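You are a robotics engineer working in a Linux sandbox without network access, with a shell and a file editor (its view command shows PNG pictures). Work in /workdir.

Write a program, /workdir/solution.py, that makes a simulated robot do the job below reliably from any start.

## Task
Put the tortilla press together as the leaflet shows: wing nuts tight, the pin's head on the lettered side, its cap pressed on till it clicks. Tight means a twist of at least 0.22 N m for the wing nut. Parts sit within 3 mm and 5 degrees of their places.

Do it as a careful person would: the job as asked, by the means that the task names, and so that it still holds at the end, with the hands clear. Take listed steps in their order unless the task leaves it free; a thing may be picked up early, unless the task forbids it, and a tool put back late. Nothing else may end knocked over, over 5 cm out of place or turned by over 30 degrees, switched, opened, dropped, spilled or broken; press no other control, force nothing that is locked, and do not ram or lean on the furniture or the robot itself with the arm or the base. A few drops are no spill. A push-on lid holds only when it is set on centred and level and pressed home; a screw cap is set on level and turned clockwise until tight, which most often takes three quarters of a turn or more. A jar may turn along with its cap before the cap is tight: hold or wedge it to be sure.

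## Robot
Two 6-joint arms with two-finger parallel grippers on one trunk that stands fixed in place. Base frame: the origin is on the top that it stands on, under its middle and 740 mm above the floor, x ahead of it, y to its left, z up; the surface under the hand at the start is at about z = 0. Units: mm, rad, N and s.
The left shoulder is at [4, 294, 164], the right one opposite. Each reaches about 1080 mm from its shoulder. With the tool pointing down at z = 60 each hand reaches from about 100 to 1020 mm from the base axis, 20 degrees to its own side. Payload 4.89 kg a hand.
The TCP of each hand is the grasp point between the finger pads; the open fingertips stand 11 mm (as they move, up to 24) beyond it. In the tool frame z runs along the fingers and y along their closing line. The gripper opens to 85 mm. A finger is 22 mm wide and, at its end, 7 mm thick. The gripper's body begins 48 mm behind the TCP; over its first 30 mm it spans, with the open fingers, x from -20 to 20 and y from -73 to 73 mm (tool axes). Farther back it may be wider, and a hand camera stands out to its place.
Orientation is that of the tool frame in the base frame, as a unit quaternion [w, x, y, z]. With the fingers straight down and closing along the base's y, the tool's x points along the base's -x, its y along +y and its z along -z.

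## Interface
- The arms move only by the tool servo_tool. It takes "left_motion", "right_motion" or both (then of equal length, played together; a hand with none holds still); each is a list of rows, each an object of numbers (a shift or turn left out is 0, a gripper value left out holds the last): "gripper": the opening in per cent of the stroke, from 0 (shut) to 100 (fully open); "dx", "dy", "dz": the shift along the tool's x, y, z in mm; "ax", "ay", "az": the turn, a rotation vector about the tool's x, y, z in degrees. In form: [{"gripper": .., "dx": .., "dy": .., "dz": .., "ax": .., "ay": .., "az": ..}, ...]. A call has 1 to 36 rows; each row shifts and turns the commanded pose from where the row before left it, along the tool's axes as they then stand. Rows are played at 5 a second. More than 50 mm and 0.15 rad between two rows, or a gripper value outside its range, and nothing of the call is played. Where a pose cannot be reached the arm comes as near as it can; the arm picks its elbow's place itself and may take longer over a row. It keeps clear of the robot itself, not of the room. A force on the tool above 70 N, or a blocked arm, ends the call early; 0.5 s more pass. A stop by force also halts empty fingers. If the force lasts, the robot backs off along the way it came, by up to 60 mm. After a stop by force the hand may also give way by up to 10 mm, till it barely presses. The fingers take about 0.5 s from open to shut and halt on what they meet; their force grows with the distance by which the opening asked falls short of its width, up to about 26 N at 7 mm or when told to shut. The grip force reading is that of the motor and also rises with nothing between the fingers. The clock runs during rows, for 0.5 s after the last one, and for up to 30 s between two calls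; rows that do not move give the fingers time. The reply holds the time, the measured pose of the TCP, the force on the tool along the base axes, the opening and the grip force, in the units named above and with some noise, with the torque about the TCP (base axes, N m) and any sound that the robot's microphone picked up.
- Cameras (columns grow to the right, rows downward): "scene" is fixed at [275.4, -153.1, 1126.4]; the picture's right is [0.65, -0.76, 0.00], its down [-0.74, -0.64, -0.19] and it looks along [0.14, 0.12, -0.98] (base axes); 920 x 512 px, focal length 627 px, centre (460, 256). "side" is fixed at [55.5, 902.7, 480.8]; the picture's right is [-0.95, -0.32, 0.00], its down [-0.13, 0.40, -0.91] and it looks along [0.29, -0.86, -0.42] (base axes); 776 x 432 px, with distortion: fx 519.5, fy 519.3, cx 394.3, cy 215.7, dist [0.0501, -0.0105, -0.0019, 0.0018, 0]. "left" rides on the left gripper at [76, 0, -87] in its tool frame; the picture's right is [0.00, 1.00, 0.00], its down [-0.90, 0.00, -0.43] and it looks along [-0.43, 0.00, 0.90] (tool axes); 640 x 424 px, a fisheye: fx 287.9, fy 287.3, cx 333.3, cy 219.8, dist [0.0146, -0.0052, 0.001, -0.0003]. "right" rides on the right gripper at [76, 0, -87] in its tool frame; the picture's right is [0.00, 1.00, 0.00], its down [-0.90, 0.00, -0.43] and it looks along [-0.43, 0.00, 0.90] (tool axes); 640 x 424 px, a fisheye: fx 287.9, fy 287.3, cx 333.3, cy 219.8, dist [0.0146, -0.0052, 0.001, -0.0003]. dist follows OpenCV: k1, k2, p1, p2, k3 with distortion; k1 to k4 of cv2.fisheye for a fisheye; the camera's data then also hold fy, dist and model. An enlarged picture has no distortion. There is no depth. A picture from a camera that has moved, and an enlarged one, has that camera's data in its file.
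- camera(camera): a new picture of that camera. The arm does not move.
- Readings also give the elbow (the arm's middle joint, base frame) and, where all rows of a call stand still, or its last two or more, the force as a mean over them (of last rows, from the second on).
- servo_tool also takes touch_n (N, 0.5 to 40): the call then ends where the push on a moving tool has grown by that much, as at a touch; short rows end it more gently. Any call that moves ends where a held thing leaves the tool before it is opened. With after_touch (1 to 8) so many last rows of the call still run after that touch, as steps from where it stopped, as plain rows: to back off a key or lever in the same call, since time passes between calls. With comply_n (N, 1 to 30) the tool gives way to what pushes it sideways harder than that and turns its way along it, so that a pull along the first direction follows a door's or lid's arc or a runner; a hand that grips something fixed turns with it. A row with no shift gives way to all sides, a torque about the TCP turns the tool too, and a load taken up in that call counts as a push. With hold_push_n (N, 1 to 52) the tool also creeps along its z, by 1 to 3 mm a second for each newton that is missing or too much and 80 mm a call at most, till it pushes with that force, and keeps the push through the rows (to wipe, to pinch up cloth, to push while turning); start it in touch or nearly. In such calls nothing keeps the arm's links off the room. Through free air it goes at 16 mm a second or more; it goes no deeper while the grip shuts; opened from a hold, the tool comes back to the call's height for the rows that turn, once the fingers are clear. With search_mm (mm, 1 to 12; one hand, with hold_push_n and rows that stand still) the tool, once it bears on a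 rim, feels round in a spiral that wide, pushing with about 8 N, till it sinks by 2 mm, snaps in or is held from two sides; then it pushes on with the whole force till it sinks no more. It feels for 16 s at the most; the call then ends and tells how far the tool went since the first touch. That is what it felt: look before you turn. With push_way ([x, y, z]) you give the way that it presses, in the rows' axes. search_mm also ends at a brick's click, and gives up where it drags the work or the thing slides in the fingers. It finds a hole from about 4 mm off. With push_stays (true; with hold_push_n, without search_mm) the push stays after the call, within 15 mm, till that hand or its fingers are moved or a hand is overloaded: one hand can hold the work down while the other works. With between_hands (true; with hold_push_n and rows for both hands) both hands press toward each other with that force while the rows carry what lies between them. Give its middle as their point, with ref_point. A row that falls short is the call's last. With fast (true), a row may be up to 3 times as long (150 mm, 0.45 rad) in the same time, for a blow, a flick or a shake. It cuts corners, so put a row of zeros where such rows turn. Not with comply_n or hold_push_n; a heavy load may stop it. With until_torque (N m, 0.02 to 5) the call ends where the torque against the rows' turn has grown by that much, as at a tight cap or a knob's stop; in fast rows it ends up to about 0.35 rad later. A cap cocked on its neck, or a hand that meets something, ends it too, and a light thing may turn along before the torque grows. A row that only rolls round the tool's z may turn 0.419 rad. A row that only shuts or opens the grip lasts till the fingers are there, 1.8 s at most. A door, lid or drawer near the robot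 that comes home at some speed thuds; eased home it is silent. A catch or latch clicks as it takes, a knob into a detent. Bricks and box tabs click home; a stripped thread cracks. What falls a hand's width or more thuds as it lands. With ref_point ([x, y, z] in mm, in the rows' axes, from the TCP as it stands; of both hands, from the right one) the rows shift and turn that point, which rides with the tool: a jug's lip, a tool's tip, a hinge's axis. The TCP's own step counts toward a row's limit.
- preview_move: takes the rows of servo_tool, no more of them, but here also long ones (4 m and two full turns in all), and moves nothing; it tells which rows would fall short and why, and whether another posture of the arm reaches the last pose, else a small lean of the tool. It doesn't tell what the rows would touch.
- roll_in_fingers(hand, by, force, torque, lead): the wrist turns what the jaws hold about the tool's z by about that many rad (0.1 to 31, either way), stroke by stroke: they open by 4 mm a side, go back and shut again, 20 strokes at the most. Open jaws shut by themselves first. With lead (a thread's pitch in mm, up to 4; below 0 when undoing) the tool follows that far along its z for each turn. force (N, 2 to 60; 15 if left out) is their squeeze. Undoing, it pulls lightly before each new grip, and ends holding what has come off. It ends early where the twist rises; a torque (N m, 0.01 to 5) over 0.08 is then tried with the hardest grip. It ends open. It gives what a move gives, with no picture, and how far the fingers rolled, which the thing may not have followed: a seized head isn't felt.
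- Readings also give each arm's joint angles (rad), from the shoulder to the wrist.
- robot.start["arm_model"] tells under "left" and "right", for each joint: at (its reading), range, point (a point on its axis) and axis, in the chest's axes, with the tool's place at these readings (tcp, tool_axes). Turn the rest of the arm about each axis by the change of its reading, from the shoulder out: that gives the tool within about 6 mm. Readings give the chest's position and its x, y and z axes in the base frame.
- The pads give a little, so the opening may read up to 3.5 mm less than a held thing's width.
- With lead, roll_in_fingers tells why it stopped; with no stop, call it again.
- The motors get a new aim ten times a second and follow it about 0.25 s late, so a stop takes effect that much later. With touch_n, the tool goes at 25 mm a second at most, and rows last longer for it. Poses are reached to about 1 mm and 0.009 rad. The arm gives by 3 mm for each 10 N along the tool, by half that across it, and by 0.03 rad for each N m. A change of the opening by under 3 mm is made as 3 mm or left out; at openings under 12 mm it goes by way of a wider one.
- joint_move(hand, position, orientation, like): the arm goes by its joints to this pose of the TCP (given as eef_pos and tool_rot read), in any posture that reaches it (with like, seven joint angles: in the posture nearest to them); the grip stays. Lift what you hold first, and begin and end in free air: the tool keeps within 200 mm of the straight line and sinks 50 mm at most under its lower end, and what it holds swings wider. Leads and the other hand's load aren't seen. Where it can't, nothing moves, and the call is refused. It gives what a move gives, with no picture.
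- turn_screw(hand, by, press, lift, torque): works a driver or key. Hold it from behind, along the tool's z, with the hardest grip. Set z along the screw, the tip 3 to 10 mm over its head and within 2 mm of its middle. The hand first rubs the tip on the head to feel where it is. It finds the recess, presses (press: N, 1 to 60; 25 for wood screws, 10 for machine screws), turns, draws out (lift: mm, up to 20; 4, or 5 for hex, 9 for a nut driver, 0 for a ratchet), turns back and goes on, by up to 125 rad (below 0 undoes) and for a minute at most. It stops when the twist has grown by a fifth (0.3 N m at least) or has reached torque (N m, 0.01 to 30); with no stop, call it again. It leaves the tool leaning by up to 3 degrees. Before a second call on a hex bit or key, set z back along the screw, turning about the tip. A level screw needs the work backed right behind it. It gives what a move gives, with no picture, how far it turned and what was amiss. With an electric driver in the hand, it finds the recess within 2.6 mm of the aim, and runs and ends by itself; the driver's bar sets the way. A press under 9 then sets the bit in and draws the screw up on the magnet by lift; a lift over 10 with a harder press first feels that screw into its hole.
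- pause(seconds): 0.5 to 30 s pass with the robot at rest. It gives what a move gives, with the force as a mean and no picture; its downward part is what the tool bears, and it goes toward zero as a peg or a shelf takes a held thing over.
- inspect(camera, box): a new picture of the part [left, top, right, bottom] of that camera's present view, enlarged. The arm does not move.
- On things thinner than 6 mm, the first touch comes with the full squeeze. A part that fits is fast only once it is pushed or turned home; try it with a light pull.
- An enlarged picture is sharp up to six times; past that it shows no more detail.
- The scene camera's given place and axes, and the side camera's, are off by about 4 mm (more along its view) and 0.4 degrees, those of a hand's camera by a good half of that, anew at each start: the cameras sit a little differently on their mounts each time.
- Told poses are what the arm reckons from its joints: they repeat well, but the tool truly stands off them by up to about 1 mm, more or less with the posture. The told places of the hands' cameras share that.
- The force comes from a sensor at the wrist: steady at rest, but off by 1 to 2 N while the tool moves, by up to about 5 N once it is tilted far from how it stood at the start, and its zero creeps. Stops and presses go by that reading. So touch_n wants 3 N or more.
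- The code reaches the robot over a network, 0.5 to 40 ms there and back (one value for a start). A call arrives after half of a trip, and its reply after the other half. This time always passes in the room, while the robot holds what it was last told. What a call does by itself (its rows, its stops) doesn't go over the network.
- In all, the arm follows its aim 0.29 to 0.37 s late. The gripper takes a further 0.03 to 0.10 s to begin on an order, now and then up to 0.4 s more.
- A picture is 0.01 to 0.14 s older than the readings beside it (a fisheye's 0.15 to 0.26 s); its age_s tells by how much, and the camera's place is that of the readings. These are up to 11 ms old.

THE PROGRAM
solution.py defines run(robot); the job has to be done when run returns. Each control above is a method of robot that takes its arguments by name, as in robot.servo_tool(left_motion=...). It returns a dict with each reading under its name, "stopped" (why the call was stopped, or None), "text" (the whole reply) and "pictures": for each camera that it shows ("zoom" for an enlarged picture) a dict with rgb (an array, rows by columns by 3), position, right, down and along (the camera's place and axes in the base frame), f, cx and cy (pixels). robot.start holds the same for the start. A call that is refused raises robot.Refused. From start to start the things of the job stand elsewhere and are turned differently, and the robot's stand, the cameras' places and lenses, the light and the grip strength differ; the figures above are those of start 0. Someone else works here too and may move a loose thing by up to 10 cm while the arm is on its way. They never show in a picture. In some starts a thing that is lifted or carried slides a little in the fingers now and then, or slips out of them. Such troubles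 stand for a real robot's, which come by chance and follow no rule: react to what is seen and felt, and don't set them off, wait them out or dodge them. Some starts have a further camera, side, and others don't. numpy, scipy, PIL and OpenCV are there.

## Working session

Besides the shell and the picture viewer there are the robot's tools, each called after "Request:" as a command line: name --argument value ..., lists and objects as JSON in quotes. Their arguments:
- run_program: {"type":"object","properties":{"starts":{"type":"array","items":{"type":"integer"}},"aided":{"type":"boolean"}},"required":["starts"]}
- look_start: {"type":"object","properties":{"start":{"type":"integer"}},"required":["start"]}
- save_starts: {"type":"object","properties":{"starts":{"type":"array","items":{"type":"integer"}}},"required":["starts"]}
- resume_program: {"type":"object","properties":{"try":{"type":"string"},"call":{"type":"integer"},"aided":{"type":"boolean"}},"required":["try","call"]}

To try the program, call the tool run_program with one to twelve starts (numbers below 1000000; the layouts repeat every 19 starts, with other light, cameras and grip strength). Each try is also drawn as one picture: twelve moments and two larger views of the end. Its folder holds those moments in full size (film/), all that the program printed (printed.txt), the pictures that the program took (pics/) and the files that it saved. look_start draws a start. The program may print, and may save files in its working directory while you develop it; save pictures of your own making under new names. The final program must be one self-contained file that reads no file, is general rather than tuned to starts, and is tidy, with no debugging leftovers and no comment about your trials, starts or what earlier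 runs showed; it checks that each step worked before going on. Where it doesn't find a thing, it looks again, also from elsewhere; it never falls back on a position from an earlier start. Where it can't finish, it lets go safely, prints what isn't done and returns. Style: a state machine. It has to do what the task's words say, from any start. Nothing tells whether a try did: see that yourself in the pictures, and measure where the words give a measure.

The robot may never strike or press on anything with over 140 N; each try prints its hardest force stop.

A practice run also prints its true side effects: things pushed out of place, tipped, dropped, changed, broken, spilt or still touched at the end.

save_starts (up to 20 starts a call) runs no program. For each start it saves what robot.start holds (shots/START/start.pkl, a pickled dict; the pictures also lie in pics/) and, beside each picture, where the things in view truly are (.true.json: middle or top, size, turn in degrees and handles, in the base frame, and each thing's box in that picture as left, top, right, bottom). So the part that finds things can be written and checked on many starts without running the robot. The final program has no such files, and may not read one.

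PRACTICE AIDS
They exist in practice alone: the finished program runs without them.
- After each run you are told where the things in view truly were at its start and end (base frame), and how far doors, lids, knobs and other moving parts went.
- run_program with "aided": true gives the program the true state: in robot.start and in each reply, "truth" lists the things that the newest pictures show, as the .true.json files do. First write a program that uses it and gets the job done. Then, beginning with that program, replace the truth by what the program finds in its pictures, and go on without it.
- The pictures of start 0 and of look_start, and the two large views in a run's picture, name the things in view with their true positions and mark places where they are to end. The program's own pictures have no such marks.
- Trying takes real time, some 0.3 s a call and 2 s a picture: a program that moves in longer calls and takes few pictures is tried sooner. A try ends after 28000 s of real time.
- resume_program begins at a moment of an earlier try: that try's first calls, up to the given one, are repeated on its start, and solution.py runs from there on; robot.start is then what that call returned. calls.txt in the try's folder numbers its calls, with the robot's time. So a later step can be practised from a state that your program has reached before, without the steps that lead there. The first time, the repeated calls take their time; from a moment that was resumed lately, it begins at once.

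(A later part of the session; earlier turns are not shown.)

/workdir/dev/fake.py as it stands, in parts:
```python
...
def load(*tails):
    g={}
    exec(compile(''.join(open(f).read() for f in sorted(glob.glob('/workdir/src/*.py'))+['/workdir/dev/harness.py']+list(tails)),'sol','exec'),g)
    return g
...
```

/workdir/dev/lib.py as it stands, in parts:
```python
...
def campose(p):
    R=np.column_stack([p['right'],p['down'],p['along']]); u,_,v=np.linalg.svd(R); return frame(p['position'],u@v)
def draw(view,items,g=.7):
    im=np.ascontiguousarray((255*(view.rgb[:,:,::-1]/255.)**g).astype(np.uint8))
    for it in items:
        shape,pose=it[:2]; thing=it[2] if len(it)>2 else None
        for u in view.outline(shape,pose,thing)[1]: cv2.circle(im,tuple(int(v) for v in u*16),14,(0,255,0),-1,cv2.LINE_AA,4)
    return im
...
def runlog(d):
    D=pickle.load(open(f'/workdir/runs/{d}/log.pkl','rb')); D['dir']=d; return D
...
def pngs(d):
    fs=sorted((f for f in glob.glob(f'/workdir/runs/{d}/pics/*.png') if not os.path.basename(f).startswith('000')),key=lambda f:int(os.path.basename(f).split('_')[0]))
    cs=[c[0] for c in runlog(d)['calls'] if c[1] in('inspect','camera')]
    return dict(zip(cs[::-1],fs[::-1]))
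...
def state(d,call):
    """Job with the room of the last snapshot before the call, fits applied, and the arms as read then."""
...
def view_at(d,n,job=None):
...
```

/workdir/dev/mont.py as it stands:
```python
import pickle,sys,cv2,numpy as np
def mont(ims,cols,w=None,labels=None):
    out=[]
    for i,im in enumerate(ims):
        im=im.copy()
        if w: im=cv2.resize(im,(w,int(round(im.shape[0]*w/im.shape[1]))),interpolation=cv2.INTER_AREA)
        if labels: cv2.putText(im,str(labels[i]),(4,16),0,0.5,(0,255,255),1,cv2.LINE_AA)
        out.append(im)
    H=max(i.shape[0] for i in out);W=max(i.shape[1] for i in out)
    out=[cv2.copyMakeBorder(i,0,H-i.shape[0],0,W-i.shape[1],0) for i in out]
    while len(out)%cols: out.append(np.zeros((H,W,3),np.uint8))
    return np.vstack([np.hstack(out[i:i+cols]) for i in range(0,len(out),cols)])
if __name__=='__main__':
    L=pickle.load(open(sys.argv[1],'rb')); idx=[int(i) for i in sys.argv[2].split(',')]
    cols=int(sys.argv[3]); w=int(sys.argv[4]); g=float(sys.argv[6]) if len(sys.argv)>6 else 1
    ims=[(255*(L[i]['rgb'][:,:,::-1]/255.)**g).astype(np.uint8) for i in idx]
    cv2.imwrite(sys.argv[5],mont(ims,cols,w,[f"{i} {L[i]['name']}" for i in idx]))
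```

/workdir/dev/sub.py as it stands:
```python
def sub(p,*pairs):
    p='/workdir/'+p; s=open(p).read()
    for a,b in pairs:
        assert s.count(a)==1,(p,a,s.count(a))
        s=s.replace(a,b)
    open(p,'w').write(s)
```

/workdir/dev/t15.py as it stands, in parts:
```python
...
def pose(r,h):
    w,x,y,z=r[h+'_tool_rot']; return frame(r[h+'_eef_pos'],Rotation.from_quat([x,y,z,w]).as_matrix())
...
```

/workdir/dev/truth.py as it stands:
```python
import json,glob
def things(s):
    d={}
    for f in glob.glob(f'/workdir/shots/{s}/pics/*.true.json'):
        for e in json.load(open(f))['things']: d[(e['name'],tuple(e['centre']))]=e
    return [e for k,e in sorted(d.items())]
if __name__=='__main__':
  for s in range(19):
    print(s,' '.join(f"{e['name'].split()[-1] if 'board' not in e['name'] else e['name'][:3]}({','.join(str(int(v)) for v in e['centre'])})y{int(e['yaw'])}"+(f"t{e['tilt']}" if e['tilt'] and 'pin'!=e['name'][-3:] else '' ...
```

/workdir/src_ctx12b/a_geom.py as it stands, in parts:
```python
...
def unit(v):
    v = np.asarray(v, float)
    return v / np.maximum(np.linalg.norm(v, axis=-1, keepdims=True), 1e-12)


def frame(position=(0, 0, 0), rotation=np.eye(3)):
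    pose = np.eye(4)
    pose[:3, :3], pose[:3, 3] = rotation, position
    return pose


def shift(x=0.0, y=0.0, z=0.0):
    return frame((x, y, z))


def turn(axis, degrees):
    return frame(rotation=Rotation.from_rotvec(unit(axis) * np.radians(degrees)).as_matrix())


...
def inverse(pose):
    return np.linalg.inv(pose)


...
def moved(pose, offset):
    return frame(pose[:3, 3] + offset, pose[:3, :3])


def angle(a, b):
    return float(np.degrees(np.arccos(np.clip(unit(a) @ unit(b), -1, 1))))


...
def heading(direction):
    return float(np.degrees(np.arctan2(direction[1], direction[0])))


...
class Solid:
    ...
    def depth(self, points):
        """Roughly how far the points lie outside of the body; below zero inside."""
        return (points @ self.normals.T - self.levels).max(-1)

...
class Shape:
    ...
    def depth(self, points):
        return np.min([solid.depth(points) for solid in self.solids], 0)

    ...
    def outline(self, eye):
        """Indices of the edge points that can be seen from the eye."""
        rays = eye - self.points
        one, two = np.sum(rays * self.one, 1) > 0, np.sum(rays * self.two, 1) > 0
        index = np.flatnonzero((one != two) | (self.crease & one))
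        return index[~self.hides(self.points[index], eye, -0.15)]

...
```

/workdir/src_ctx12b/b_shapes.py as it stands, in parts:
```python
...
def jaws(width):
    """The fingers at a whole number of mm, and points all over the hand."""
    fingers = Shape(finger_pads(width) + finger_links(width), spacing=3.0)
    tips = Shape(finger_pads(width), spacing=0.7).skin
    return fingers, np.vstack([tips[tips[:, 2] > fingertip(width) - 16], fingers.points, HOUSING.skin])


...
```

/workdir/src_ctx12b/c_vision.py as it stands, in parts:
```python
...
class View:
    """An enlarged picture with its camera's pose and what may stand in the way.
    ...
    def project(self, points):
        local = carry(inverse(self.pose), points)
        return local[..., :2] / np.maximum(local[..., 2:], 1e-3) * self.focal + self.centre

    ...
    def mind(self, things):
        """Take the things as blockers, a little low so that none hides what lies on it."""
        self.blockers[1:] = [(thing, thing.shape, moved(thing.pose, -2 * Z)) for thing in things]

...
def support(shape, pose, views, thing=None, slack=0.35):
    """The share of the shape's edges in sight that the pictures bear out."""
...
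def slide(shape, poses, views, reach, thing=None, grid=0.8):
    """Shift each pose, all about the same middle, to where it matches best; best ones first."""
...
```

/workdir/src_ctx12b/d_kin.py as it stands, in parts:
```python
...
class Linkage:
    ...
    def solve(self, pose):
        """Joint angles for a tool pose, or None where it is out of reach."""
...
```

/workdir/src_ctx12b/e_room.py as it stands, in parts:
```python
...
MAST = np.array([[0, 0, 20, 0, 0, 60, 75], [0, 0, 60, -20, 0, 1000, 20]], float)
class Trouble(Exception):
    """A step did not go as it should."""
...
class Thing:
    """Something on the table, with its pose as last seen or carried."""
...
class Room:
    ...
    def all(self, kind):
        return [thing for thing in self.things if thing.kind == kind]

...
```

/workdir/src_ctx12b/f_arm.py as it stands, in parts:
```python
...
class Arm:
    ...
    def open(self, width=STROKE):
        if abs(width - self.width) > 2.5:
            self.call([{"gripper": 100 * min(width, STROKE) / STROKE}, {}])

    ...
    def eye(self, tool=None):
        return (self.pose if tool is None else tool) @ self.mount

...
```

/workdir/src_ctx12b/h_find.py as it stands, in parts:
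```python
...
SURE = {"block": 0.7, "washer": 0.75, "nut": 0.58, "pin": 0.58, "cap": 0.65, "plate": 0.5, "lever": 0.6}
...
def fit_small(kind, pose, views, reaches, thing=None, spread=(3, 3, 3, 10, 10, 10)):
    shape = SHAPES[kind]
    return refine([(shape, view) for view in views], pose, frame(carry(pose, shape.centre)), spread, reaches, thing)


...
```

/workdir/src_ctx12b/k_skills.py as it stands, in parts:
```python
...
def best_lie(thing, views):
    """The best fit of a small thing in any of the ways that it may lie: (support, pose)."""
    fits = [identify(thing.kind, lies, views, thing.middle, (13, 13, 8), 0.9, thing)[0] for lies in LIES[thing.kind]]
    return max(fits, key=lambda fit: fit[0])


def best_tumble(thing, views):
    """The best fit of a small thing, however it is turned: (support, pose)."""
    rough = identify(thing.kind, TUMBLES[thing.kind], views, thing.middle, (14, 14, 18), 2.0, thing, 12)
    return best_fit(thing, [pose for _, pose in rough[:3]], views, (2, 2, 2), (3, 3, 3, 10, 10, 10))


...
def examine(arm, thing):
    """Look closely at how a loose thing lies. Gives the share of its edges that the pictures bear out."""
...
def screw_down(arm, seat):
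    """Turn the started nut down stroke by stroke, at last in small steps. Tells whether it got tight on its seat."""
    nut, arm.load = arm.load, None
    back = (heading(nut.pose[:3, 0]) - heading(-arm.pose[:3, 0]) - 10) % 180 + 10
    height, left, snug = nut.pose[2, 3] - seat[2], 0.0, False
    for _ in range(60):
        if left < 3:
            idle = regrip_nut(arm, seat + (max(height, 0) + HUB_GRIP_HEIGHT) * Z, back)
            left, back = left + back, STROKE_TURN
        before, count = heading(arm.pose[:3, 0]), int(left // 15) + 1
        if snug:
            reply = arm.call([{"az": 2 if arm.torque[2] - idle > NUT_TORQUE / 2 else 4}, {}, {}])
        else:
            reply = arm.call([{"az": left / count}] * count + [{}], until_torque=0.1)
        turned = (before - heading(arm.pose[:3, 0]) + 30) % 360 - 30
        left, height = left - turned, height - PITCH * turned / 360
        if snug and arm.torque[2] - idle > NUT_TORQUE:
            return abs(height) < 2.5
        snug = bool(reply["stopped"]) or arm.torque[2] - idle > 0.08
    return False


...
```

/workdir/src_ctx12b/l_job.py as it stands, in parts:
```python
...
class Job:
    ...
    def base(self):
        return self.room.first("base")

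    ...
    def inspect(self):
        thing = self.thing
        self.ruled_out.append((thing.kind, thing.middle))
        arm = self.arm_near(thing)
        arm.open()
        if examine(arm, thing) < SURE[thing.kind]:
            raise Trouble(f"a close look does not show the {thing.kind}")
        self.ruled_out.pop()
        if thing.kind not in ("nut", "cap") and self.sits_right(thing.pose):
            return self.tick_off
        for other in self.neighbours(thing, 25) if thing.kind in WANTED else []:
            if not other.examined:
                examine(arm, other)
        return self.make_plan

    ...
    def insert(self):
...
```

```bash
cd /workdir && cat > dev/t70.py <<'EOF'
# nut strokes: TCP height at each regrip, opening, total turn
from lib import *
for d in sorted(glob.glob('/workdir/runs/049_start*')+glob.glob('/workdir/runs/05[02]_start*')):
    d=os.path.basename(d); D=runlog(d); C=D['calls']
    starts=[i for i,c in enumerate(C) if c[2].get('hold_push_n')==3]
    for i in starts:
        h='left' if 'left_motion' in C[i][2] else 'right'; w0=C[i][3][h+'_width']; zs=[];ws=[];fz=[]; turned=0; prev=C[i+2][3]
        def yaw(r):
            w,x,y,z=r[h+'_tool_rot']; return heading(Rotation.from_quat([x,y,z,w]).as_matrix()[:,0])
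        for c in C[i+3:]:
            if c[1]!='servo_tool' or h+'_motion' not in c[2]: break
            rows=c[2][h+'_motion']
            if any(r.get('gripper')==0 for r in rows): zs.append(c[3][h+'_eef_pos'][2]); ws.append(c[3][h+'_width']); fz.append(c[3][h+'_wrist_force'][2])
            elif set(rows[0])=={'az'}: turned+=(yaw(prev)-yaw(c[3])+30)%360-30
            prev=c[3]
        if zs: print(d[4:],h[0],'w%.0f'%w0,'dz %.1f %.1f %.1f'%tuple(C[i+k][3][h+'_eef_pos'][2]-C[i-1][3][h+'_eef_pos'][2] for k in(0,1,2)),'h0 %.1f turns %.1f end %.1f'%(zs[0]-79.5,turned/360,zs[0]-79.5-turned/360),'thin',sum(w<9 for w in ws),'/',len(ws),'fz %.0f'%max(fz))
EOF
cd dev && python3 t70.py
```

```text
start53 r w36 dz -1.3 -1.3 -1.6 h0 6.1 turns 5.8 end 0.3 thin 0 / 12 fz 2
start53 r w14 dz -1.2 -1.2 -1.2 h0 5.6 turns 5.7 end -0.1 thin 0 / 12 fz 1
start54 r w14 dz -1.6 -1.5 -1.5 h0 5.6 turns 5.8 end -0.2 thin 0 / 12 fz 1
start54 r w14 dz -0.5 -0.4 -0.4 h0 5.4 turns 5.7 end -0.3 thin 1 / 12 fz 8
start55 r w14 dz -0.6 -0.5 -0.6 h0 5.7 turns 5.7 end -0.0 thin 0 / 12 fz 1
start55 r w36 dz -1.3 -1.0 -1.3 h0 5.6 turns 5.7 end -0.1 thin 0 / 12 fz 1
start56 r w14 dz -1.4 -1.4 -1.4 h0 5.3 turns 5.6 end -0.3 thin 1 / 12 fz 7
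start56 l w14 dz -1.4 -1.2 -1.3 h0 5.9 turns 5.7 end 0.2 thin 0 / 12 fz 3
start57 r w14 dz -1.7 -1.7 -1.7 h0 6.0 turns 5.8 end 0.2 thin 0 / 12 fz 3
start57 r w36 dz -1.7 -1.3 -1.7 h0 4.8 turns 5.7 end -0.9 thin 0 / 12 fz 1
start58 r w14 dz -1.5 -1.1 -1.5 h0 5.7 turns 5.8 end -0.1 thin 0 / 12 fz 1
start58 r w14 dz -1.5 -1.1 -1.4 h0 6.1 turns 5.8 end 0.3 thin 5 / 12 fz 8
start59 r w36 dz -1.5 -1.5 -1.5 h0 5.7 turns 5.7 end 0.0 thin 0 / 12 fz 2
start59 r w14 dz -1.7 -1.4 -1.6 h0 5.2 turns 5.7 end -0.5 thin 0 / 12 fz 2
start60 r w14 dz -1.4 -1.0 -1.4 h0 5.3 turns 5.6 end -0.3 thin 1 / 12 fz 9
start60 r w14 dz -1.2 -1.0 -1.2 h0 5.4 turns 5.7 end -0.3 thin 0 / 12 fz 1
start61 r w14 dz -1.5 -1.1 -1.5 h0 5.2 turns 5.7 end -0.5 thin 0 / 12 fz 1
start61 r w14 dz -1.3 -0.8 -1.2 h0 5.6 turns 5.7 end -0.1 thin 0 / 12 fz 1
start62 r w14 dz -1.7 -1.7 -1.7 h0 5.6 turns 5.7 end -0.1 thin 0 / 12 fz 1
start62 r w14 dz -1.2 -1.2 -1.2 h0 5.0 turns 5.8 end -0.8 thin 0 / 12 fz 0
start63 r w14 dz -1.2 -1.2 -1.2 h0 6.0 turns 5.8 end 0.2 thin 0 / 12 fz 1
start63 r w36 dz -1.6 -1.6 -1.6 h0 4.9 turns 5.7 end -0.8 thin 0 / 12 fz 0
start64 l w14 dz -1.5 -1.1 -1.5 h0 5.8 turns 5.7 end 0.1 thin 0 / 12 fz 1
start64 r w14 dz -1.8 -1.7 -1.7 h0 5.3 turns 5.7 end -0.4 thin 0 / 12 fz 2
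start65 r w14 dz -1.4 -0.9 -1.4 h0 5.0 turns 5.7 end -0.7 thin 0 / 12 fz 1
start65 r w14 dz -0.5 -0.1 -0.6 h0 4.9 turns 5.7 end -0.8 thin 0 / 12 fz 1
start66 r w14 dz -1.7 -1.1 -1.5 h0 5.5 turns 5.7 end -0.2 thin 0 / 12 fz 1
start66 r w14 dz -1.1 -1.0 -1.1 h0 5.7 turns 5.6 end 0.1 thin 0 / 12 fz 1
start67 r w14 dz -2.0 -2.0 -2.0 h0 5.9 turns 5.8 end 0.1 thin 0 / 12 fz 1
start67 r w36 dz -1.9 -1.2 -1.7 h0 4.9 turns 5.7 end -0.8 thin 0 / 12 fz 0
start68 r w14 dz -1.9 -1.5 -1.9 h0 5.2 turns 5.7 end -0.5 thin 0 / 12 fz 2
start68 l w14 dz -1.3 -1.3 -1.3 h0 5.8 turns 5.7 end 0.1 thin 0 / 12 fz 1
start69 r w14 dz -1.8 -1.1 -1.6 h0 5.5 turns 5.8 end -0.3 thin 0 / 12 fz 1
start69 r w36 dz -1.3 -1.3 -1.3 h0 5.2 turns 5.7 end -0.5 thin 0 / 12 fz 1
start70 r w14 dz -1.8 -1.2 -1.5 h0 6.2 turns 5.7 end 0.5 thin 0 / 12 fz 4
start70 r w14 dz -1.7 -1.6 -1.7 h0 5.0 turns 5.7 end -0.7 thin 0 / 12 fz 2
start71 r w14 dz -1.7 -1.6 -1.7 h0 6.3 turns 5.6 end 0.7 thin 1 / 12 fz 7
start71 r w14 dz -1.5 -1.3 -1.5 h0 5.4 turns 5.7 end -0.3 thin 0 / 12 fz 1
start72 r w14 dz -1.4 -1.3 -1.4 h0 5.6 turns 5.7 end -0.1 thin 0 / 12 fz 4
start72 r w14 dz -1.6 -1.0 -1.8 h0 4.9 turns 5.7 end -0.8 thin 0 / 12 fz 2
start73 r w14 dz -1.5 -1.5 -1.5 h0 5.6 turns 5.7 end -0.1 thin 0 / 12 fz 1
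start73 r w14 dz -1.6 -1.2 -1.5 h0 5.5 turns 5.7 end -0.2 thin 0 / 12 fz 1
start74 r w36 dz -0.5 -0.3 -0.3 h0 9.3 turns 5.6 end 3.7 thin 12 / 12 fz 7
start74 r w14 dz -1.4 -1.1 -1.4 h0 5.2 turns 5.8 end -0.6 thin 0 / 12 fz 1
start75 r w14 dz -1.6 -1.2 -1.5 h0 5.9 turns 5.6 end 0.3 thin 1 / 12 fz 7
start75 l w14 dz -1.7 -1.6 -1.7 h0 6.2 turns 5.7 end 0.5 thin 0 / 12 fz 2
start84 r w14 dz -1.4 -0.9 -1.4 h0 5.4 turns 5.6 end -0.2 thin 4 / 12 fz 9
start84 r w14 dz -1.5 -1.1 -1.5 h0 5.1 turns 5.7 end -0.6 thin 1 / 12 fz 10
```

```bash
cd /workdir; grep -h "HUB_GRIP_HEIGHT =\|GRIP_HEIGHT =" runs/*/solution.py | sort | uniq -c; for f in $(ls -d runs/0[0-3]*| awk 'NR%12==1'); do echo $f $(grep -h "GRIP_HEIGHT =" $f/solution.py); done | tail -12; grep -n -B8 -A6 "screwed" runs/050_start74/trace.txt | cut -c1-150 | grep -v "the turn\|^[0-9]*-   \[" | head -24; cat > dev/t71.py <<'EOF'
from lib import *
for d,k in (('049_start58',1),('052_start84',0),('050_start74',0)):
    C=runlog(d)['calls']; i=[i for i,c in enumerate(C) if c[2].get('hold_push_n')==3][k]; h='right'
    print(d,[ (round(c[3][h+'_eef_pos'][2],1),round(c[3][h+'_wrist_force'][2]),round(c[3][h+'_width'])) for c in C[i-2:i+3] if c[1]=='servo_tool'])
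    print('   ',[(round(c[3][h+'_eef_pos'][2],1),round(c[3][h+'_width']),round(c[3][h+'_wrist_force'][2])) for c in C[i+3:i+42] if c[1]=='servo_tool' and any(r.get('gripper')==0 for r in c[2].get(h+'_motion',[]))])
EOF
cd dev; python3 t71.py
```

```text
    129 HUB_GRIP_HEIGHT = 29.5
      1 HUB_GRIP_HEIGHT = 30.5
runs/002_start0
runs/009_start0
runs/010_start0
runs/017_start5 HUB_GRIP_HEIGHT = 29.5
runs/019_start16 HUB_GRIP_HEIGHT = 29.5
runs/027_start0 HUB_GRIP_HEIGHT = 29.5
runs/032_start37 HUB_GRIP_HEIGHT = 29.5
runs/035_start1008 HUB_GRIP_HEIGHT = 29.5
runs/038_start1026 HUB_GRIP_HEIGHT = 29.5
165-short 11.7
167-short after search 7.7
168-screw call 287 t=512 cpu=108 mem=326 
169-thread True
172:screwed True torque 0.36
173-tick_off call 339 t=651 cpu=109 mem=326 
174-choose call 339 t=651 cpu=109 mem=326 
175-inspect call 339 t=651 cpu=109 mem=326 wing nut on the lettered side
176-   grounded nut 0.7
177-   examine nut q=0.84 moved [ 0.2  0.5 -0.5  0.5 -0.1  0.6] pics [342, 344] 
178-make_plan call 344 t=656 cpu=111 mem=326 
--
204-screw call 387 t=745 cpu=125 mem=326 
205-thread True
212:screwed True torque 0.50
213-tick_off call 440 t=886 cpu=125 mem=326 
214-choose call 440 t=886 cpu=125 mem=326 
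215-inspect call 440 t=886 cpu=125 mem=326 lever
216-   examine lever q=0.99 moved [ 0.3 -0.2 -1.  -0.2 -1.5  0.1] pics [443, 445, 447, 449] 
217-verify lever 349.6 0.7 [-321.05 -118.28  -71.03]
218-make_plan call 449 t=898 cpu=128 mem=326 
049_start58 [(83.5, 1, 14), (84.3, 0, 14), (82.8, 3, 14), (83.2, -8, 14), (82.9, -1, 14)]
    [(85.6, 14, 0), (88.1, 4, 7), (84.8, 14, 1), (87.5, 4, 8), (83.7, 14, 1), (86.3, 4, 7), (82.7, 14, 1), (84.9, 4, 6), (81.8, 14, 1), (84.5, 4, 7), (80.8, 14, 0), (80.7, 13, 1)]
052_start84 [(84.1, 1, 14), (85.2, 0, 14), (83.8, 1, 14), (84.3, -8, 14), (83.8, -3, 14)]
    [(84.9, 14, 0), (84.4, 14, 1), (85.1, 14, 2), (83.6, 14, 0), (86.4, 4, 9), (82.3, 14, 2), (85.3, 4, 9), (81.5, 14, 1), (84.5, 4, 9), (80.4, 14, 1), (80.3, 14, 0), (82.6, 4, 6)]
050_start74 [(94.0, 0, 36), (90.0, 1, 36), (89.5, 2, 36), (89.7, -4, 36), (89.7, 0, 36)]
    [(88.8, 4, 6), (88.9, 4, 5), (88.2, 4, 5), (87.5, 4, 6), (87.4, 4, 5), (87.0, 4, 5), (86.5, 4, 5), (85.7, 4, 7), (85.2, 4, 5), (84.8, 4, 5), (84.6, 4, 5), (83.9, 4, 4)]
```

```bash
cd /workdir && python3 - <<'EOF'
import glob,os,cv2,json,numpy as np
d='runs/051_start75'
L=[l.split() for l in open(d+'/calls.txt')]
cs=[(int(l[0]),float(l[1])) for l in L if l[3] in('inspect','camera')]
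fs=sorted((f for f in glob.glob(d+'/pics/*.png') if not os.path.basename(f).startswith('000')),key=lambda f:int(os.path.basename(f).split('_')[0]))
print(len(cs),len(fs))
P=list(zip(cs[::-1],fs[::-1]))[::-1]
sel=[p for p in P if 135<=p[0][0]<=300][:60]
ims=[]
for (n,t),f in sel:
    im=cv2.resize(cv2.imread(f),(170,170),interpolation=cv2.INTER_AREA); cv2.putText(im,str(n),(3,14),0,.5,(0,255,255),1); ims.append(im)
while len(ims)%10: ims.append(ims[0]*0)
cv2.imwrite('my/a.png',np.vstack([np.hstack(ims[k:k+10]) for k in range(0,len(ims),10)]))
EOF
```

```text
168 168
```

View /workdir/my/a.png

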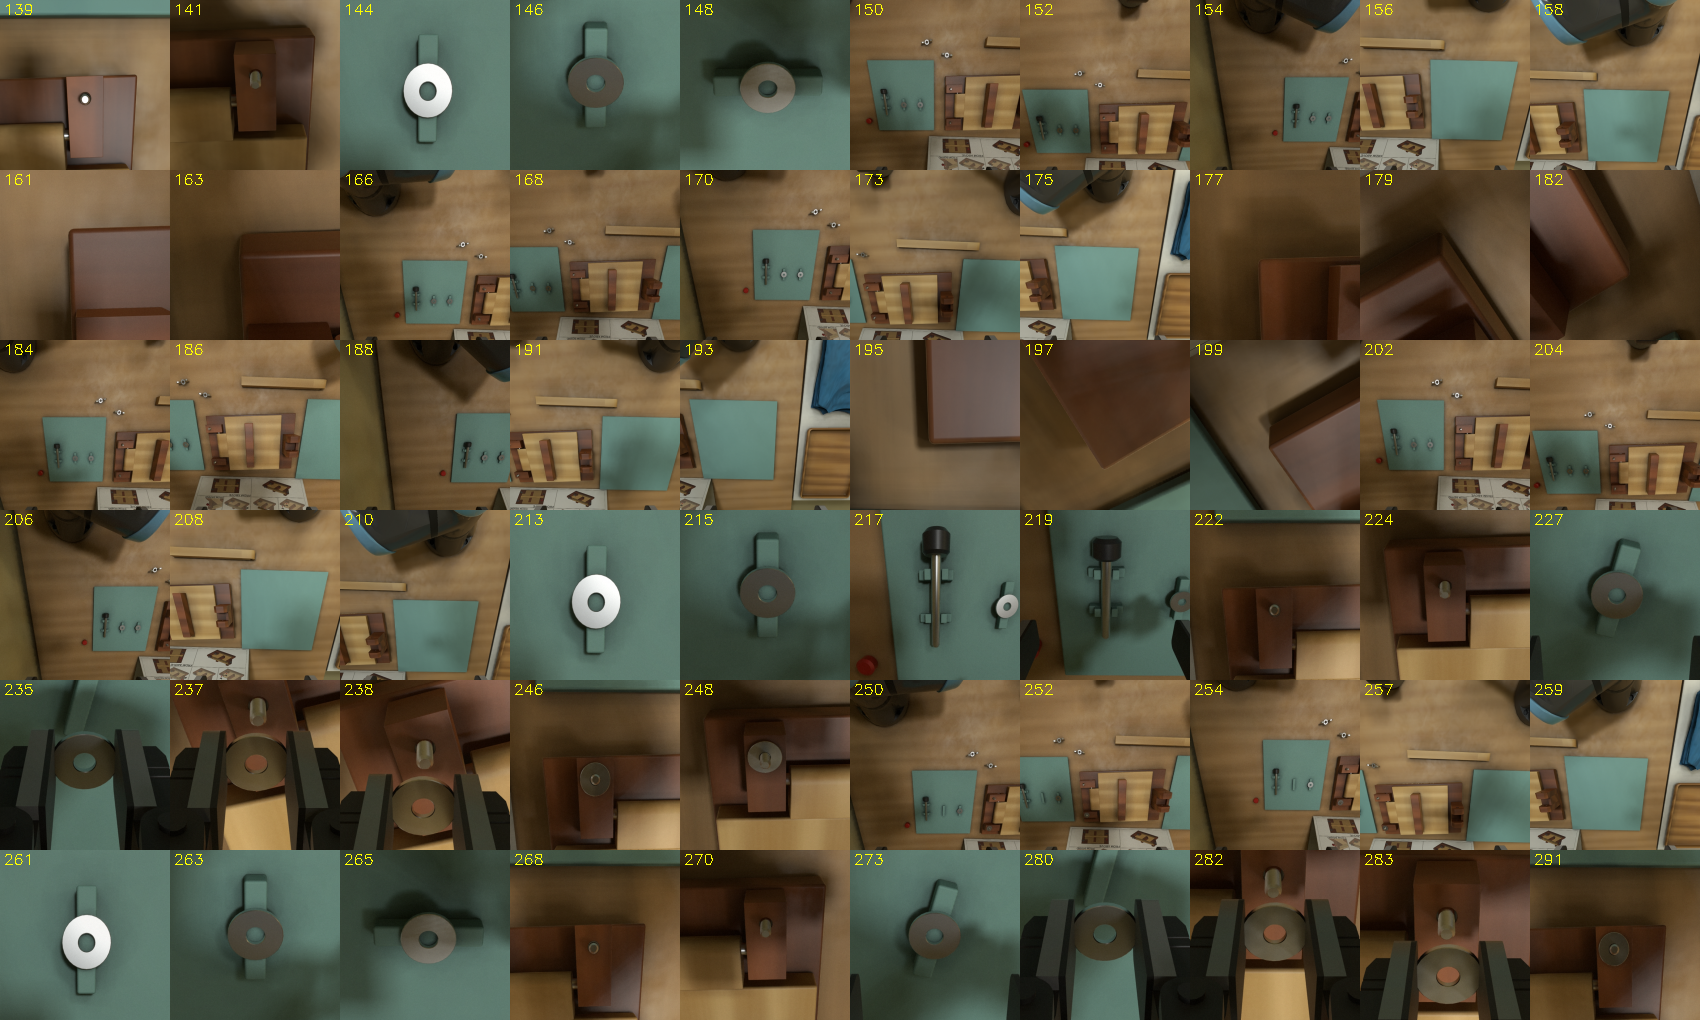

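```bash
cd /workdir && for k in washer block nut pin cap lever plate; do echo -n "$k: "; cat runs/049_*/trace.txt runs/05[02]_*/trace.txt | grep -o "examine $k q=[0-9.]*" | sed 's/.*=//' | sort | head -14 | paste -sd' '; done; grep "washer q=" runs/052_start75/trace.txt | cut -c1-120; sed -n 1,135p src/c_vision.py
```

```text
washer: 0.85 0.90 0.91 0.91 0.92 0.93 0.93 0.93 0.93 0.93 0.93 0.93 0.93 0.93
block: 0.34 0.37 0.86 0.86 0.88 0.89 0.90 0.91 0.92 0.92 0.93 0.93 0.93 0.93
nut: 0.17 0.75 0.77 0.78 0.79 0.79 0.80 0.80 0.80 0.81 0.81 0.81 0.81 0.81
pin: 0.69 0.71 0.71 0.72 0.73 0.73 0.73 0.73 0.74 0.74 0.74 0.74 0.75 0.75
cap: 0.80 0.80 0.81 0.87 0.88 0.89 0.90 0.91 0.91 0.94 0.94 0.94 0.94 0.95
lever: 0.85 0.89 0.89 0.91 0.91 0.92 0.92 0.92 0.93 0.93 0.94 0.94 0.95 0.95
plate: 0.71 0.74 0.77 0.78 0.79 0.79 0.79 0.80 0.80 0.81 0.83 0.84 0.84 0.85
   examine washer q=0.98 moved [  -1.2    1.3    0.7    6.7   -4.3 -118.8] pics [147, 149, 151] 
   confirm washer q=0.94 moved [-0.3 -0.4  0.  -0.  -0.  -0.5] pics [159] 
   measure_hold washer q=0.94 moved [-0.4  0.  -0.1  0.  -0.4  0. ] pics [166] 
   measure_hold washer q=0.94 moved [-0.2 -0.  -0.  -0.   0.  -0. ] pics [168] 
   best_fit washer q=0.94 moved [ 0.3  0.3 -0.6 -0.   1.2  0.3] pics [180, 182] 
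   examine washer q=0.85 moved [-1.   1.3  0.5  1.4 -8.1  3.1] pics [184, 186] 
   confirm washer q=0.94 moved [-0.3 -0.1 -0.  -0.   0.  -0.4] pics [198] 
   measure_hold washer q=0.94 moved [-0.7  0.  -0.1 -0.1 -0.3 -0. ] pics [204] 
   measure_hold washer q=0.94 moved [-0.4  0.1  0.  -0.2  0.3 -0. ] pics [206] 
   best_fit washer q=0.94 moved [ 0.4  0.5  0.2 -0.   0.7  0.4] pics [215, 217] 


# ---------------------------------------------------------------- fitting shapes to pictures

DIRECTIONS = 8
WIPE = 2.5


def tones(rgb, blur):
    """Logarithmic brightness, redness and yellowness."""
    level = np.log(cv2.GaussianBlur(rgb.astype(np.float32), (0, 0), blur) + 12)
    return np.dstack([level.mean(2), 1.5 * (level[..., 0] - level[..., 1]), level[..., 1] - level[..., 2]])


def edge_maps(image, window=11):
    """Contrast of the crisp edges across each direction, and the level of the grain."""
    gx, gy = cv2.Sobel(image, -1, 1, 0, scale=1 / 8), cv2.Sobel(image, -1, 0, 1, scale=1 / 8)
    xx, xy, yy = (gx * gx).sum(2), (gx * gy).sum(2), (gy * gy).sum(2)
    maps = []
    for t in np.arange(DIRECTIONS) * np.pi / DIRECTIONS:
        across = float(np.cos(t) ** 2) * xx + float(np.sin(2 * t)) * xy + float(np.sin(t) ** 2) * yy
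        sharp = np.sqrt(np.maximum(0, across - 1.5 * (xx + yy - across)))
        maps.append(cv2.morphologyEx(sharp, cv2.MORPH_TOPHAT, np.ones((window, window), np.uint8)))
    return np.array(maps), float(np.sqrt(np.median(xx + yy)))


def direction_bins(normals):
    return np.round(np.arctan2(normals[:, 1], normals[:, 0]) * DIRECTIONS / np.pi).astype(int) % DIRECTIONS


def fisheye_pixels(lens, points):
    """Where points, given in the camera's frame, lie in its wide picture."""
    slant = np.arctan2(np.linalg.norm(points[..., :2], axis=-1, keepdims=True), points[..., 2:])
    bent = slant * (1 + sum(k * slant ** (2 * n + 2) for n, k in enumerate(lens["dist"])))
    return unit(points[..., :2]) * bent * (lens["f"], lens["fy"]) + (lens["cx"], lens["cy"])


class View:
    """An enlarged picture with its camera's pose and what may stand in the way.

    The blockers are (thing or None, shape, pose) as they stood then, the fingers first.
    """

    def __init__(self, picture, pose, blockers, capsules):
        self.rgb, self.pose, self.blockers, self.capsules = picture["rgb"], pose, blockers, capsules
        self.focal = picture["f"]
        self.centre = np.array([picture["cx"], picture["cy"]]) - 0.5
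        self.size = np.array(self.rgb.shape[1::-1])

    @cached_property
    def tones(self):
        return tones(self.rgb, 1.2)

    @cached_property
    def edges(self):
        return edge_maps(self.tones)

    @cached_property
    def robot_mask(self):
        """Where the robot's own links and fingers stand in the picture."""
        _, fingers, tool = self.blockers[0]
        mask = self.silhouette(fingers.solids, tool, 2)
        for *middle, radius in beads(self.capsules):
            depth = carry(inverse(self.pose), middle)[2]
            if depth > 2 * radius:
                slant = np.linalg.norm(middle - self.pose[:3, 3]) / depth
                size = int((radius + 22) * slant * self.scale(middle))
                cv2.circle(mask, self.project(middle).astype(int), size, 1, -1)
        return mask

    def silhouette(self, solids, pose, grow=0.0):
        """Where the solids, grown by so many mm, stand in the picture."""
        mask = np.zeros(self.size[::-1], np.uint8)
        for solid in solids:
            corners = carry(pose, solid.corners)
            if carry(inverse(self.pose), corners)[:, 2].min() > 15:
                hull = cv2.convexHull(np.round(self.project(corners)).astype(np.int32))
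                cv2.fillConvexPoly(mask, hull, 1)
                cv2.polylines(mask, [hull], True, 1, 1 + round(2 * grow * self.scale(corners.mean(0))))
        return mask

    def contains(self, pixels):
        return ((pixels > 3) & (pixels < self.size - 4)).all(-1)

    def colours(self, points, thing=None):
        """The tones at those of the points that are in sight."""
        pixels = np.round(self.project(points)).astype(int)
        seen = self.contains(pixels) & ~self.covered(points, thing)
        return self.tones[pixels[seen, 1], pixels[seen, 0]]

    def strength(self, contrast):
        grain = self.edges[1]
        return np.clip((contrast - 0.8 * grain) / (0.004 + 1.5 * grain), 0, 1)

    def project(self, points):
        local = carry(inverse(self.pose), points)
        return local[..., :2] / np.maximum(local[..., 2:], 1e-3) * self.focal + self.centre

    def scale(self, point):
        """Pixels to a mm at this point."""
        return self.focal / max(carry(inverse(self.pose), point)[2], 20.0)

    def mind(self, things):
        """Take the things as blockers, a little low so that none hides what lies on it."""
        self.blockers[1:] = [(thing, thing.shape, moved(thing.pose, -2 * Z)) for thing in things]

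    def discount(self, things):
        """Wipe out the edges that these things account for."""
        for thing in things:
            _, pixels, normals = self.outline(thing.shape, thing.pose, thing)
            radius = round(WIPE * self.scale(thing.middle))
            for (pixel, direction), aside in product(zip(pixels.astype(int), direction_bins(normals)), (-1, 0, 1)):
                cv2.circle(self.edges[0][(direction + aside) % DIRECTIONS], pixel, radius, 0, -1)

    def covered(self, points, thing):
        """Which of the points are hidden by anything but this thing."""
        hidden = np.zeros(len(points), bool)
        for owner, shape, pose in self.blockers:
            if owner is None or owner is not thing:
                back = inverse(pose)
                hidden |= shape.hides(carry(back, points), carry(back, self.pose[:3, 3]), 0.5)
        return hidden

    def outline(self, shape, pose, thing=None, blocked=True):
        """The shape's edge points in sight: index, pixel and direction across the edge."""
        index = shape.outline(carry(inverse(pose), self.pose[:3, 3]))
        points = carry(pose, shape.points[index])
        pixels = self.project(points)
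        along = self.project(points + 0.1 * shape.tangents[index] @ pose[:3, :3].T) - pixels
        keep = self.contains(pixels) & (np.linalg.norm(along, axis=1) > 0.03 * self.scale(carry(pose, shape.centre)))
        if blocked:
            keep[keep] = ~self.covered(points[keep], thing)
        return index[keep], pixels[keep], unit(along[keep])[:, ::-1] * (1, -1)

    def nearest_edges(self, pixels, normals, reach):
```

```bash
cd /workdir && cat > dev/t72.py <<'EOF'
from lib import *
import lib
d='/workdir/runs/051_start75'
L=[l.split() for l in open(d+'/calls.txt')]
cs=[int(l[0]) for l in L if l[3] in('inspect','camera')]
fs=sorted((f for f in glob.glob(d+'/pics/*.png') if not os.path.basename(f).startswith('000')),key=lambda f:int(os.path.basename(f).split('_')[0]))
F=dict(zip(cs,fs))
D=runlog('052_start75'); job=state('052_start75',147); v=view_at(D,147); j=json.load(open(pngs('052_start75')[147][:-3]+'json'))
corr=inverse(campose(j))@v.pose; mount=job.arms[1].mount
def view(n):
    j=json.load(open(F[n][:-3]+'json')); pose=campose(j)@corr
    w=View(dict(j,rgb=np.ascontiguousarray(cv2.imread(F[n])[:,:,::-1])),pose,[(None,jaws(85)[0],pose@inverse(mount))],MAST); w.mind(job.room.things); return w
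if __name__=='__main__':
  ims=[]
  for ns in ((144,146,148),(261,263,265),(213,215)):
    V=[view(n) for n in ns]; mid=V[0].size/2
    th=min(job.room.all('washer'),key=lambda t:np.linalg.norm(V[0].project(t.middle)-mid)); print(ns,th.middle)
    for k in (2,3):
        sh,p=best_lie(th,V[:k]); print('  ',k,round(sh,2),p[:3,3],round(angle(p[:3,2],Z)),[round(support(th.shape,p,[w],th,.4),2) for w in V])
    for dz in(-2,-1,0,1,2):
        th.pose=moved(frame(th.middle),(0,0,0)); q=fit_small('washer',moved(th.pose,dz*Z),V,(3,2,1.2,.7),th); print('    ',dz,q[:3,3],round(support(th.shape,q,V,th,.4),2),end='')
    print()
    ims.append(np.hstack([cv2.resize(draw(w,[(th.shape,p,th)]),(400,400)) for w in (V+V)[:3]]))
  cv2.imwrite('/workdir/my/a.png',np.vstack(ims[:2]))
EOF
cd dev; python3 t72.py
```

```text
(144, 146, 148) [ 399.01 -181.22   17.66]
   2 0.67 [ 398.2  -179.49   16.54] 8 [np.float64(0.94), np.float64(0.37), np.float64(0.43)]
   3 0.62 [ 398.18 -179.6    16.83] 8 [np.float64(0.94), np.float64(0.37), np.float64(0.5)]
     -2 [ 398.19 -179.5    16.84] 0.6     -1 [ 398.2  -179.48   16.97] 0.6     0 [ 398.24 -179.49   17.53] 0.58     1 [ 398.24 -179.48   17.68] 0.57     2 [ 398.24 -179.48   17.71] 0.57
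(261, 263, 265) [ 399.01 -181.22   17.66]
   2 0.84 [ 398.06 -179.7    18.24] 3 [np.float64(0.94), np.float64(0.73), np.float64(0.52)]
   3 0.74 [ 398.03 -179.67   18.24] 7 [np.float64(0.95), np.float64(0.63), np.float64(0.59)]
     -2 [ 398.04 -179.61   18.51] 0.73     -1 [ 398.04 -179.61   18.48] 0.73     0 [ 398.03 -179.62   18.5 ] 0.73     1 [ 398.03 -179.61   18.54] 0.73     2 [ 398.03 -179.62   18.56] 0.72
(213, 215) [ 398.65 -241.36   18.09]
   2 0.94 [ 398.11 -239.86   18.53] 0 [np.float64(0.94), np.float64(0.89)]
   3 0.94 [ 398.11 -239.86   18.53] 0 [np.float64(0.94), np.float64(0.89)]
     -2 [ 398.11 -239.86   18.53] 0.94     -1 [ 398.11 -239.87   18.54] 0.94     0 [ 398.11 -239.87   18.54] 0.94     1 [ 398.11 -239.87   18.54] 0.94     2 [ 398.11 -239.87   18.54] 0.94
```

View /workdir/my/a.png

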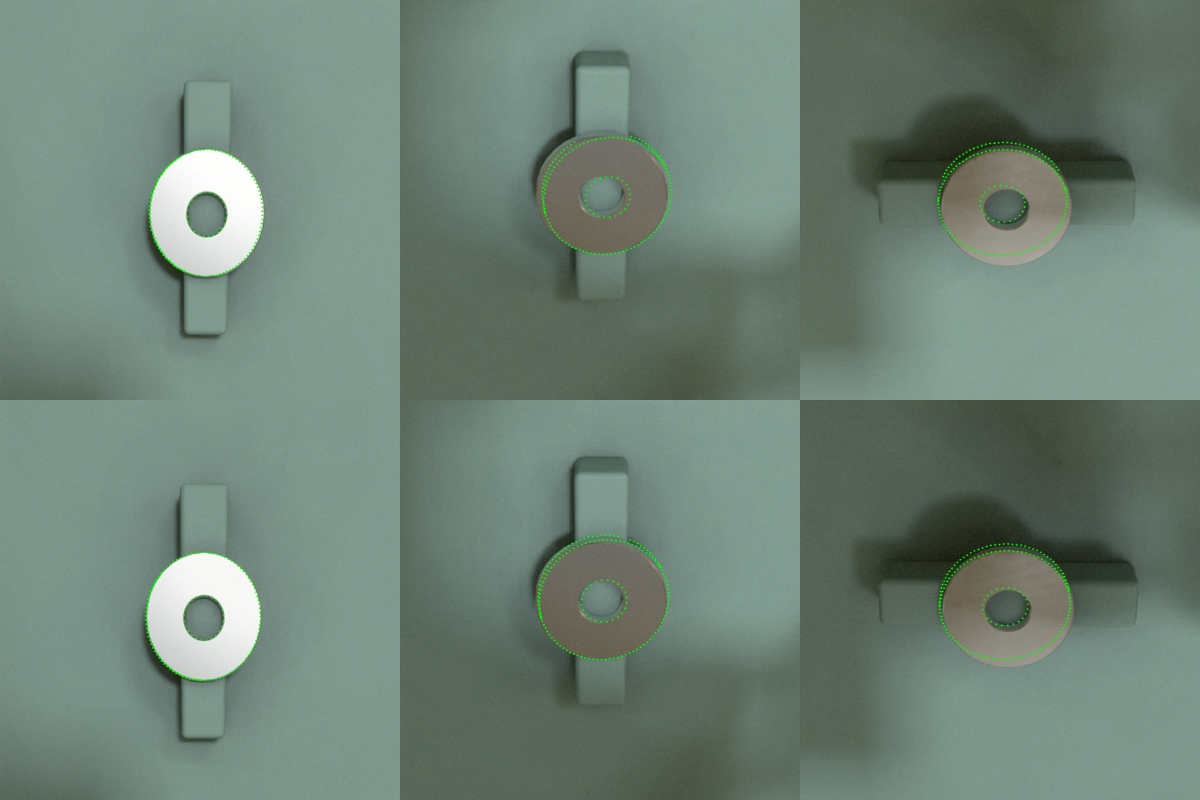

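```bash
cd /workdir && cat > dev/t73.py <<'EOF'
from t72 import *
for ns in ((144,146,148),(261,263,265)):
    V=[view(n) for n in ns]; mid=V[0].size/2
    th=min(job.room.all('washer'),key=lambda t:np.linalg.norm(V[0].project(t.middle)-mid))
    print(ns,'eyes',[w.pose[:3,3].round() for w in V])
    for w in V:
        p=slide(th.shape,[shift(398,-180,19)],[w],(4,4,0),th,.3)[0]; q=fit_small('washer',p,[w],(1,.7,.5),th,(3,3,.01,.01,.01,.01)); print('   own',q[:3,3],round(support(th.shape,q,[w],th,.4),2))
    for k in(2,3):
      for z in(17,19,21):
        q=fit_small('washer',shift(398.2,-179.6,z),V[:k],(2.2,1.6,1.1,.7),th,(3,3,3,.1,.1,.1)); print('   level',k,z,q[:3,3],round(support(th.shape,q,V[:k],th,.4),2),round(support(th.shape,q,V[:k],th,.8),2))
EOF
cd dev; python3 t73.py; sed -n '/^def refine/,$p' ../src/c_vision.py | head -45
```

```text
(144, 146, 148) eyes [array([ 400., -181.,  180.]), array([ 327., -182.,  161.]), array([ 399., -251.,  162.])]
   own [ 398.26 -179.51   19.  ] 0.94
   own [ 396.9  -180.44   19.  ] 0.93
   own [ 397.61 -179.61   19.  ] 0.94
   level 2 17 [ 398.21 -179.55   16.58] 0.61 0.79
   level 2 19 [ 398.2  -179.52   16.72] 0.6 0.78
   level 2 21 [ 398.2  -179.52   16.74] 0.6 0.78
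   level 3 17 [ 398.22 -179.51   17.64] 0.56 0.76
   level 3 19 [ 398.22 -179.5    18.16] 0.55 0.76
   level 3 21 [ 398.22 -179.5    18.22] 0.55 0.76
(261, 263, 265) eyes [array([ 400., -181.,  179.]), array([ 327., -181.,  161.]), array([ 399., -251.,  161.])]
   own [ 398.07 -179.6    19.  ] 0.94
   own [ 397.72 -180.05   19.  ] 0.93
   own [ 397.58 -179.29   19.  ] 0.94
   level 2 17 [ 398.05 -179.68   18.21] 0.83 0.95
   level 2 19 [ 398.05 -179.68   18.22] 0.83 0.95
   level 2 21 [ 398.05 -179.68   18.22] 0.84 0.95
   level 3 17 [ 398.03 -179.65   18.49] 0.72 0.91
   level 3 19 [ 397.99 -179.63   18.93] 0.71 0.94
   level 3 21 [ 397.87 -179.65   19.31] 0.74 0.95
def refine(sights, pose, pivot, spread, reaches=(2.5, 1.5, 1.0, 0.6), thing=None, prior=None):
    """Move the pose till the edges of each (shape, view) lie on those of the picture.

    The spread says how far, in mm and degrees about the pivot's axes, it may stray from the prior.
    """
    prior = pose if prior is None else prior
    stiffness = 1 / np.r_[spread[:3], np.radians(spread[3:])] ** 2
    back = inverse(pivot)
    for reach in reaches:
        slopes, misses, trust = [], [], []
        for shape, view in sights:
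            index, pixels, normals = view.outline(shape, pose, thing)
            if len(index) < 4:
                continue
            points = carry(back @ pose, shape.points[index])
            scale = view.scale(carry(pivot, points.mean(0)))
            offset, strength = view.nearest_edges(pixels, normals, max(3, round(reach * scale)))
            moves = [np.tile(axis, (len(points), 1)) for axis in (X, Y, Z)]
            moves += [np.cross(axis, points) for axis in (X, Y, Z)]
            slopes.append(np.column_stack(
                [np.sum((view.project(carry(pivot, points + 1e-3 * move)) - pixels) * normals, 1) for move in moves])
                / (1e-3 * scale))
            misses.append(offset / scale)
            weights = shape.weights[index]
            trust.append(strength * weights * 1500 / max(weights.sum(), 60))
        if not slopes:
            break
        slopes, misses, trust = np.vstack(slopes), np.concatenate(misses), np.concatenate(trust)
        strayed = untwist(back @ pose @ inverse(prior) @ pivot)
        step = np.zeros(6)
        for width in reach * np.array([1, 0.7, 0.5, 0.4, 0.35, 0.35]):
            weighted = slopes.T * trust / (1 + ((slopes @ step - misses) / width) ** 2) ** 2
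            step = np.linalg.solve(weighted @ slopes + np.diag(stiffness), weighted @ misses - stiffness * strayed)
        pose = pivot @ twist(step) @ back @ pose
    return pose


def support(shape, pose, views, thing=None, slack=0.35):
    """The share of the shape's edges in sight that the pictures bear out."""
    found, total = 0.0, 5.0
    for view in views:
        index, pixels, normals = view.outline(shape, pose, thing)
        if len(index):
            width = max(1.3, slack * view.scale(carry(pose, shape.points[index].mean(0))))
            offset, strength = view.nearest_edges(pixels, normals, int(1.5 * width + 2))
```

```bash
cd /workdir && cat > dev/t74.py <<'EOF'
from t72 import *
for ns in ((161,163),(177,179,182),(195,197,199)):
    V=[view(n) for n in ns]
    A=np.zeros((3,3));b=np.zeros(3)
    for w in V:
        dirn=unit(w.pose[:3,:3]@np.r_[(w.size/2-w.centre)/w.focal,1]); M=np.eye(3)-np.outer(dirn,dirn); A+=M; b+=M@w.pose[:3,3]
    pt=np.linalg.solve(A,b); th=Thing('washer',frame(pt))
    sh,p=best_lie(th,V); t2=best_tumble(th,V)
    for s,p in((sh,p),t2):
        print(ns,pt.round(),round(s,2),p[:3,3],'depth',round(job.room.depth(p[:3,3]),1),'seen',[round(th.shape.weights[w.outline(th.shape,p,th)[0]].sum()) for w in V],'whole',[round(th.shape.weights[w.outline(th.shape,p,th,False)[0]].sum()) for w in V])
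EOF
cd dev; python3 t74.py
```

```text
(161, 163) [312. -86.   4.] 0.88 [324.3  -91.39   1.84] depth -0.7 seen [53, 0] whole [99, 51]
(161, 163) [312. -86.   4.] 0.76 [327.5  -90.06  14.22] depth 1.0 seen [22, 22] whole [101, 97]
(177, 179, 182) [487. -85.   8.] 0.67 [490.76 -74.17  16.04] depth 3.4 seen [30, 30, 30] whole [112, 101, 101]
(177, 179, 182) [487. -85.   8.] 0.51 [474.17 -77.16  22.5 ] depth 2.4 seen [39, 39, 36] whole [117, 117, 108]
(195, 197, 199) [484. 208.  -1.] 0.53 [482.05 204.75   0.62] depth -0.2 seen [37, 0, 41] whole [103, 115, 117]
(195, 197, 199) [484. 208.  -1.] 0.63 [488.44 201.58  14.22] depth -0.1 seen [59, 16, 71] whole [105, 56, 120]
```

```bash
cd /workdir && python3 - <<'EOF'
import sys; sys.path.insert(0,'dev')
from sub import sub
sub('src/k_skills.py',('''HUB_GRIP_HEIGHT = 29.5
PITCH = 1.0
''','''HUB_GRIP_HEIGHT = 28.0
# In mm: the thread's pitch, and how far above its seat a nut stands after its first half turn.
PITCH, THREAD_RUN = 1.0, 5.6
'''),
('height, left, snug = nut.pose[2, 3] - seat[2], 0.0, False','height, left, snug = THREAD_RUN, 0.0, False'),
('return abs(height) < 2.5','return height < 2.5'))
sub('src/l_job.py',('''        if examine(arm, thing) < SURE[thing.kind]:
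            raise Trouble(f"a close look''','''        if all(examine(arm, thing) < SURE[thing.kind] for _ in range(2)):
            raise Trouble(f"a close look'''))
EOF
cat > dev/t75.py <<'EOF'
# seat height as the program reckoned it at each nut
from lib import *
z=[]
for d in sorted(glob.glob('/workdir/runs/049_start*')+glob.glob('/workdir/runs/05[02]_start*')):
    d=os.path.basename(d); C=runlog(d)['calls']
    for i in [i for i,c in enumerate(C) if c[2].get('hold_push_n')==3]:
        z.append(state(d,C[i][0]).base.pose[2,3])
print(np.sort(z).round(1))
EOF
cd dev && python3 t75.py; cd .. && python3 dev/mk.py None
```

```text
[-0.6 -0.5 -0.5 -0.4 -0.3 -0.2 -0.2 -0.2 -0.1 -0.1 -0.1 -0.  -0.   0.   0.1  0.2  0.2  0.2  0.2  0.3  0.3  0.3  0.3  0.4  0.4  0.4  0.4  0.5  0.5  0.6  0.6  0.6  0.7  0.7  0.8  0.9  0.9  0.9  0.9
  1.   1.   1.   1.   1.1  1.4  1.4  1.6  1.7]
2719 solution.py
```

```bash
cd /workdir && sed -i 's/^HUB_GRIP_HEIGHT = 28.0/HUB_GRIP_HEIGHT = 27.5/' src/k_skills.py && python3 dev/mk.py None; grep -n "^HUB_GRIP" solution.py
```

```text
2719 solution.py
2091:HUB_GRIP_HEIGHT = 27.5
```

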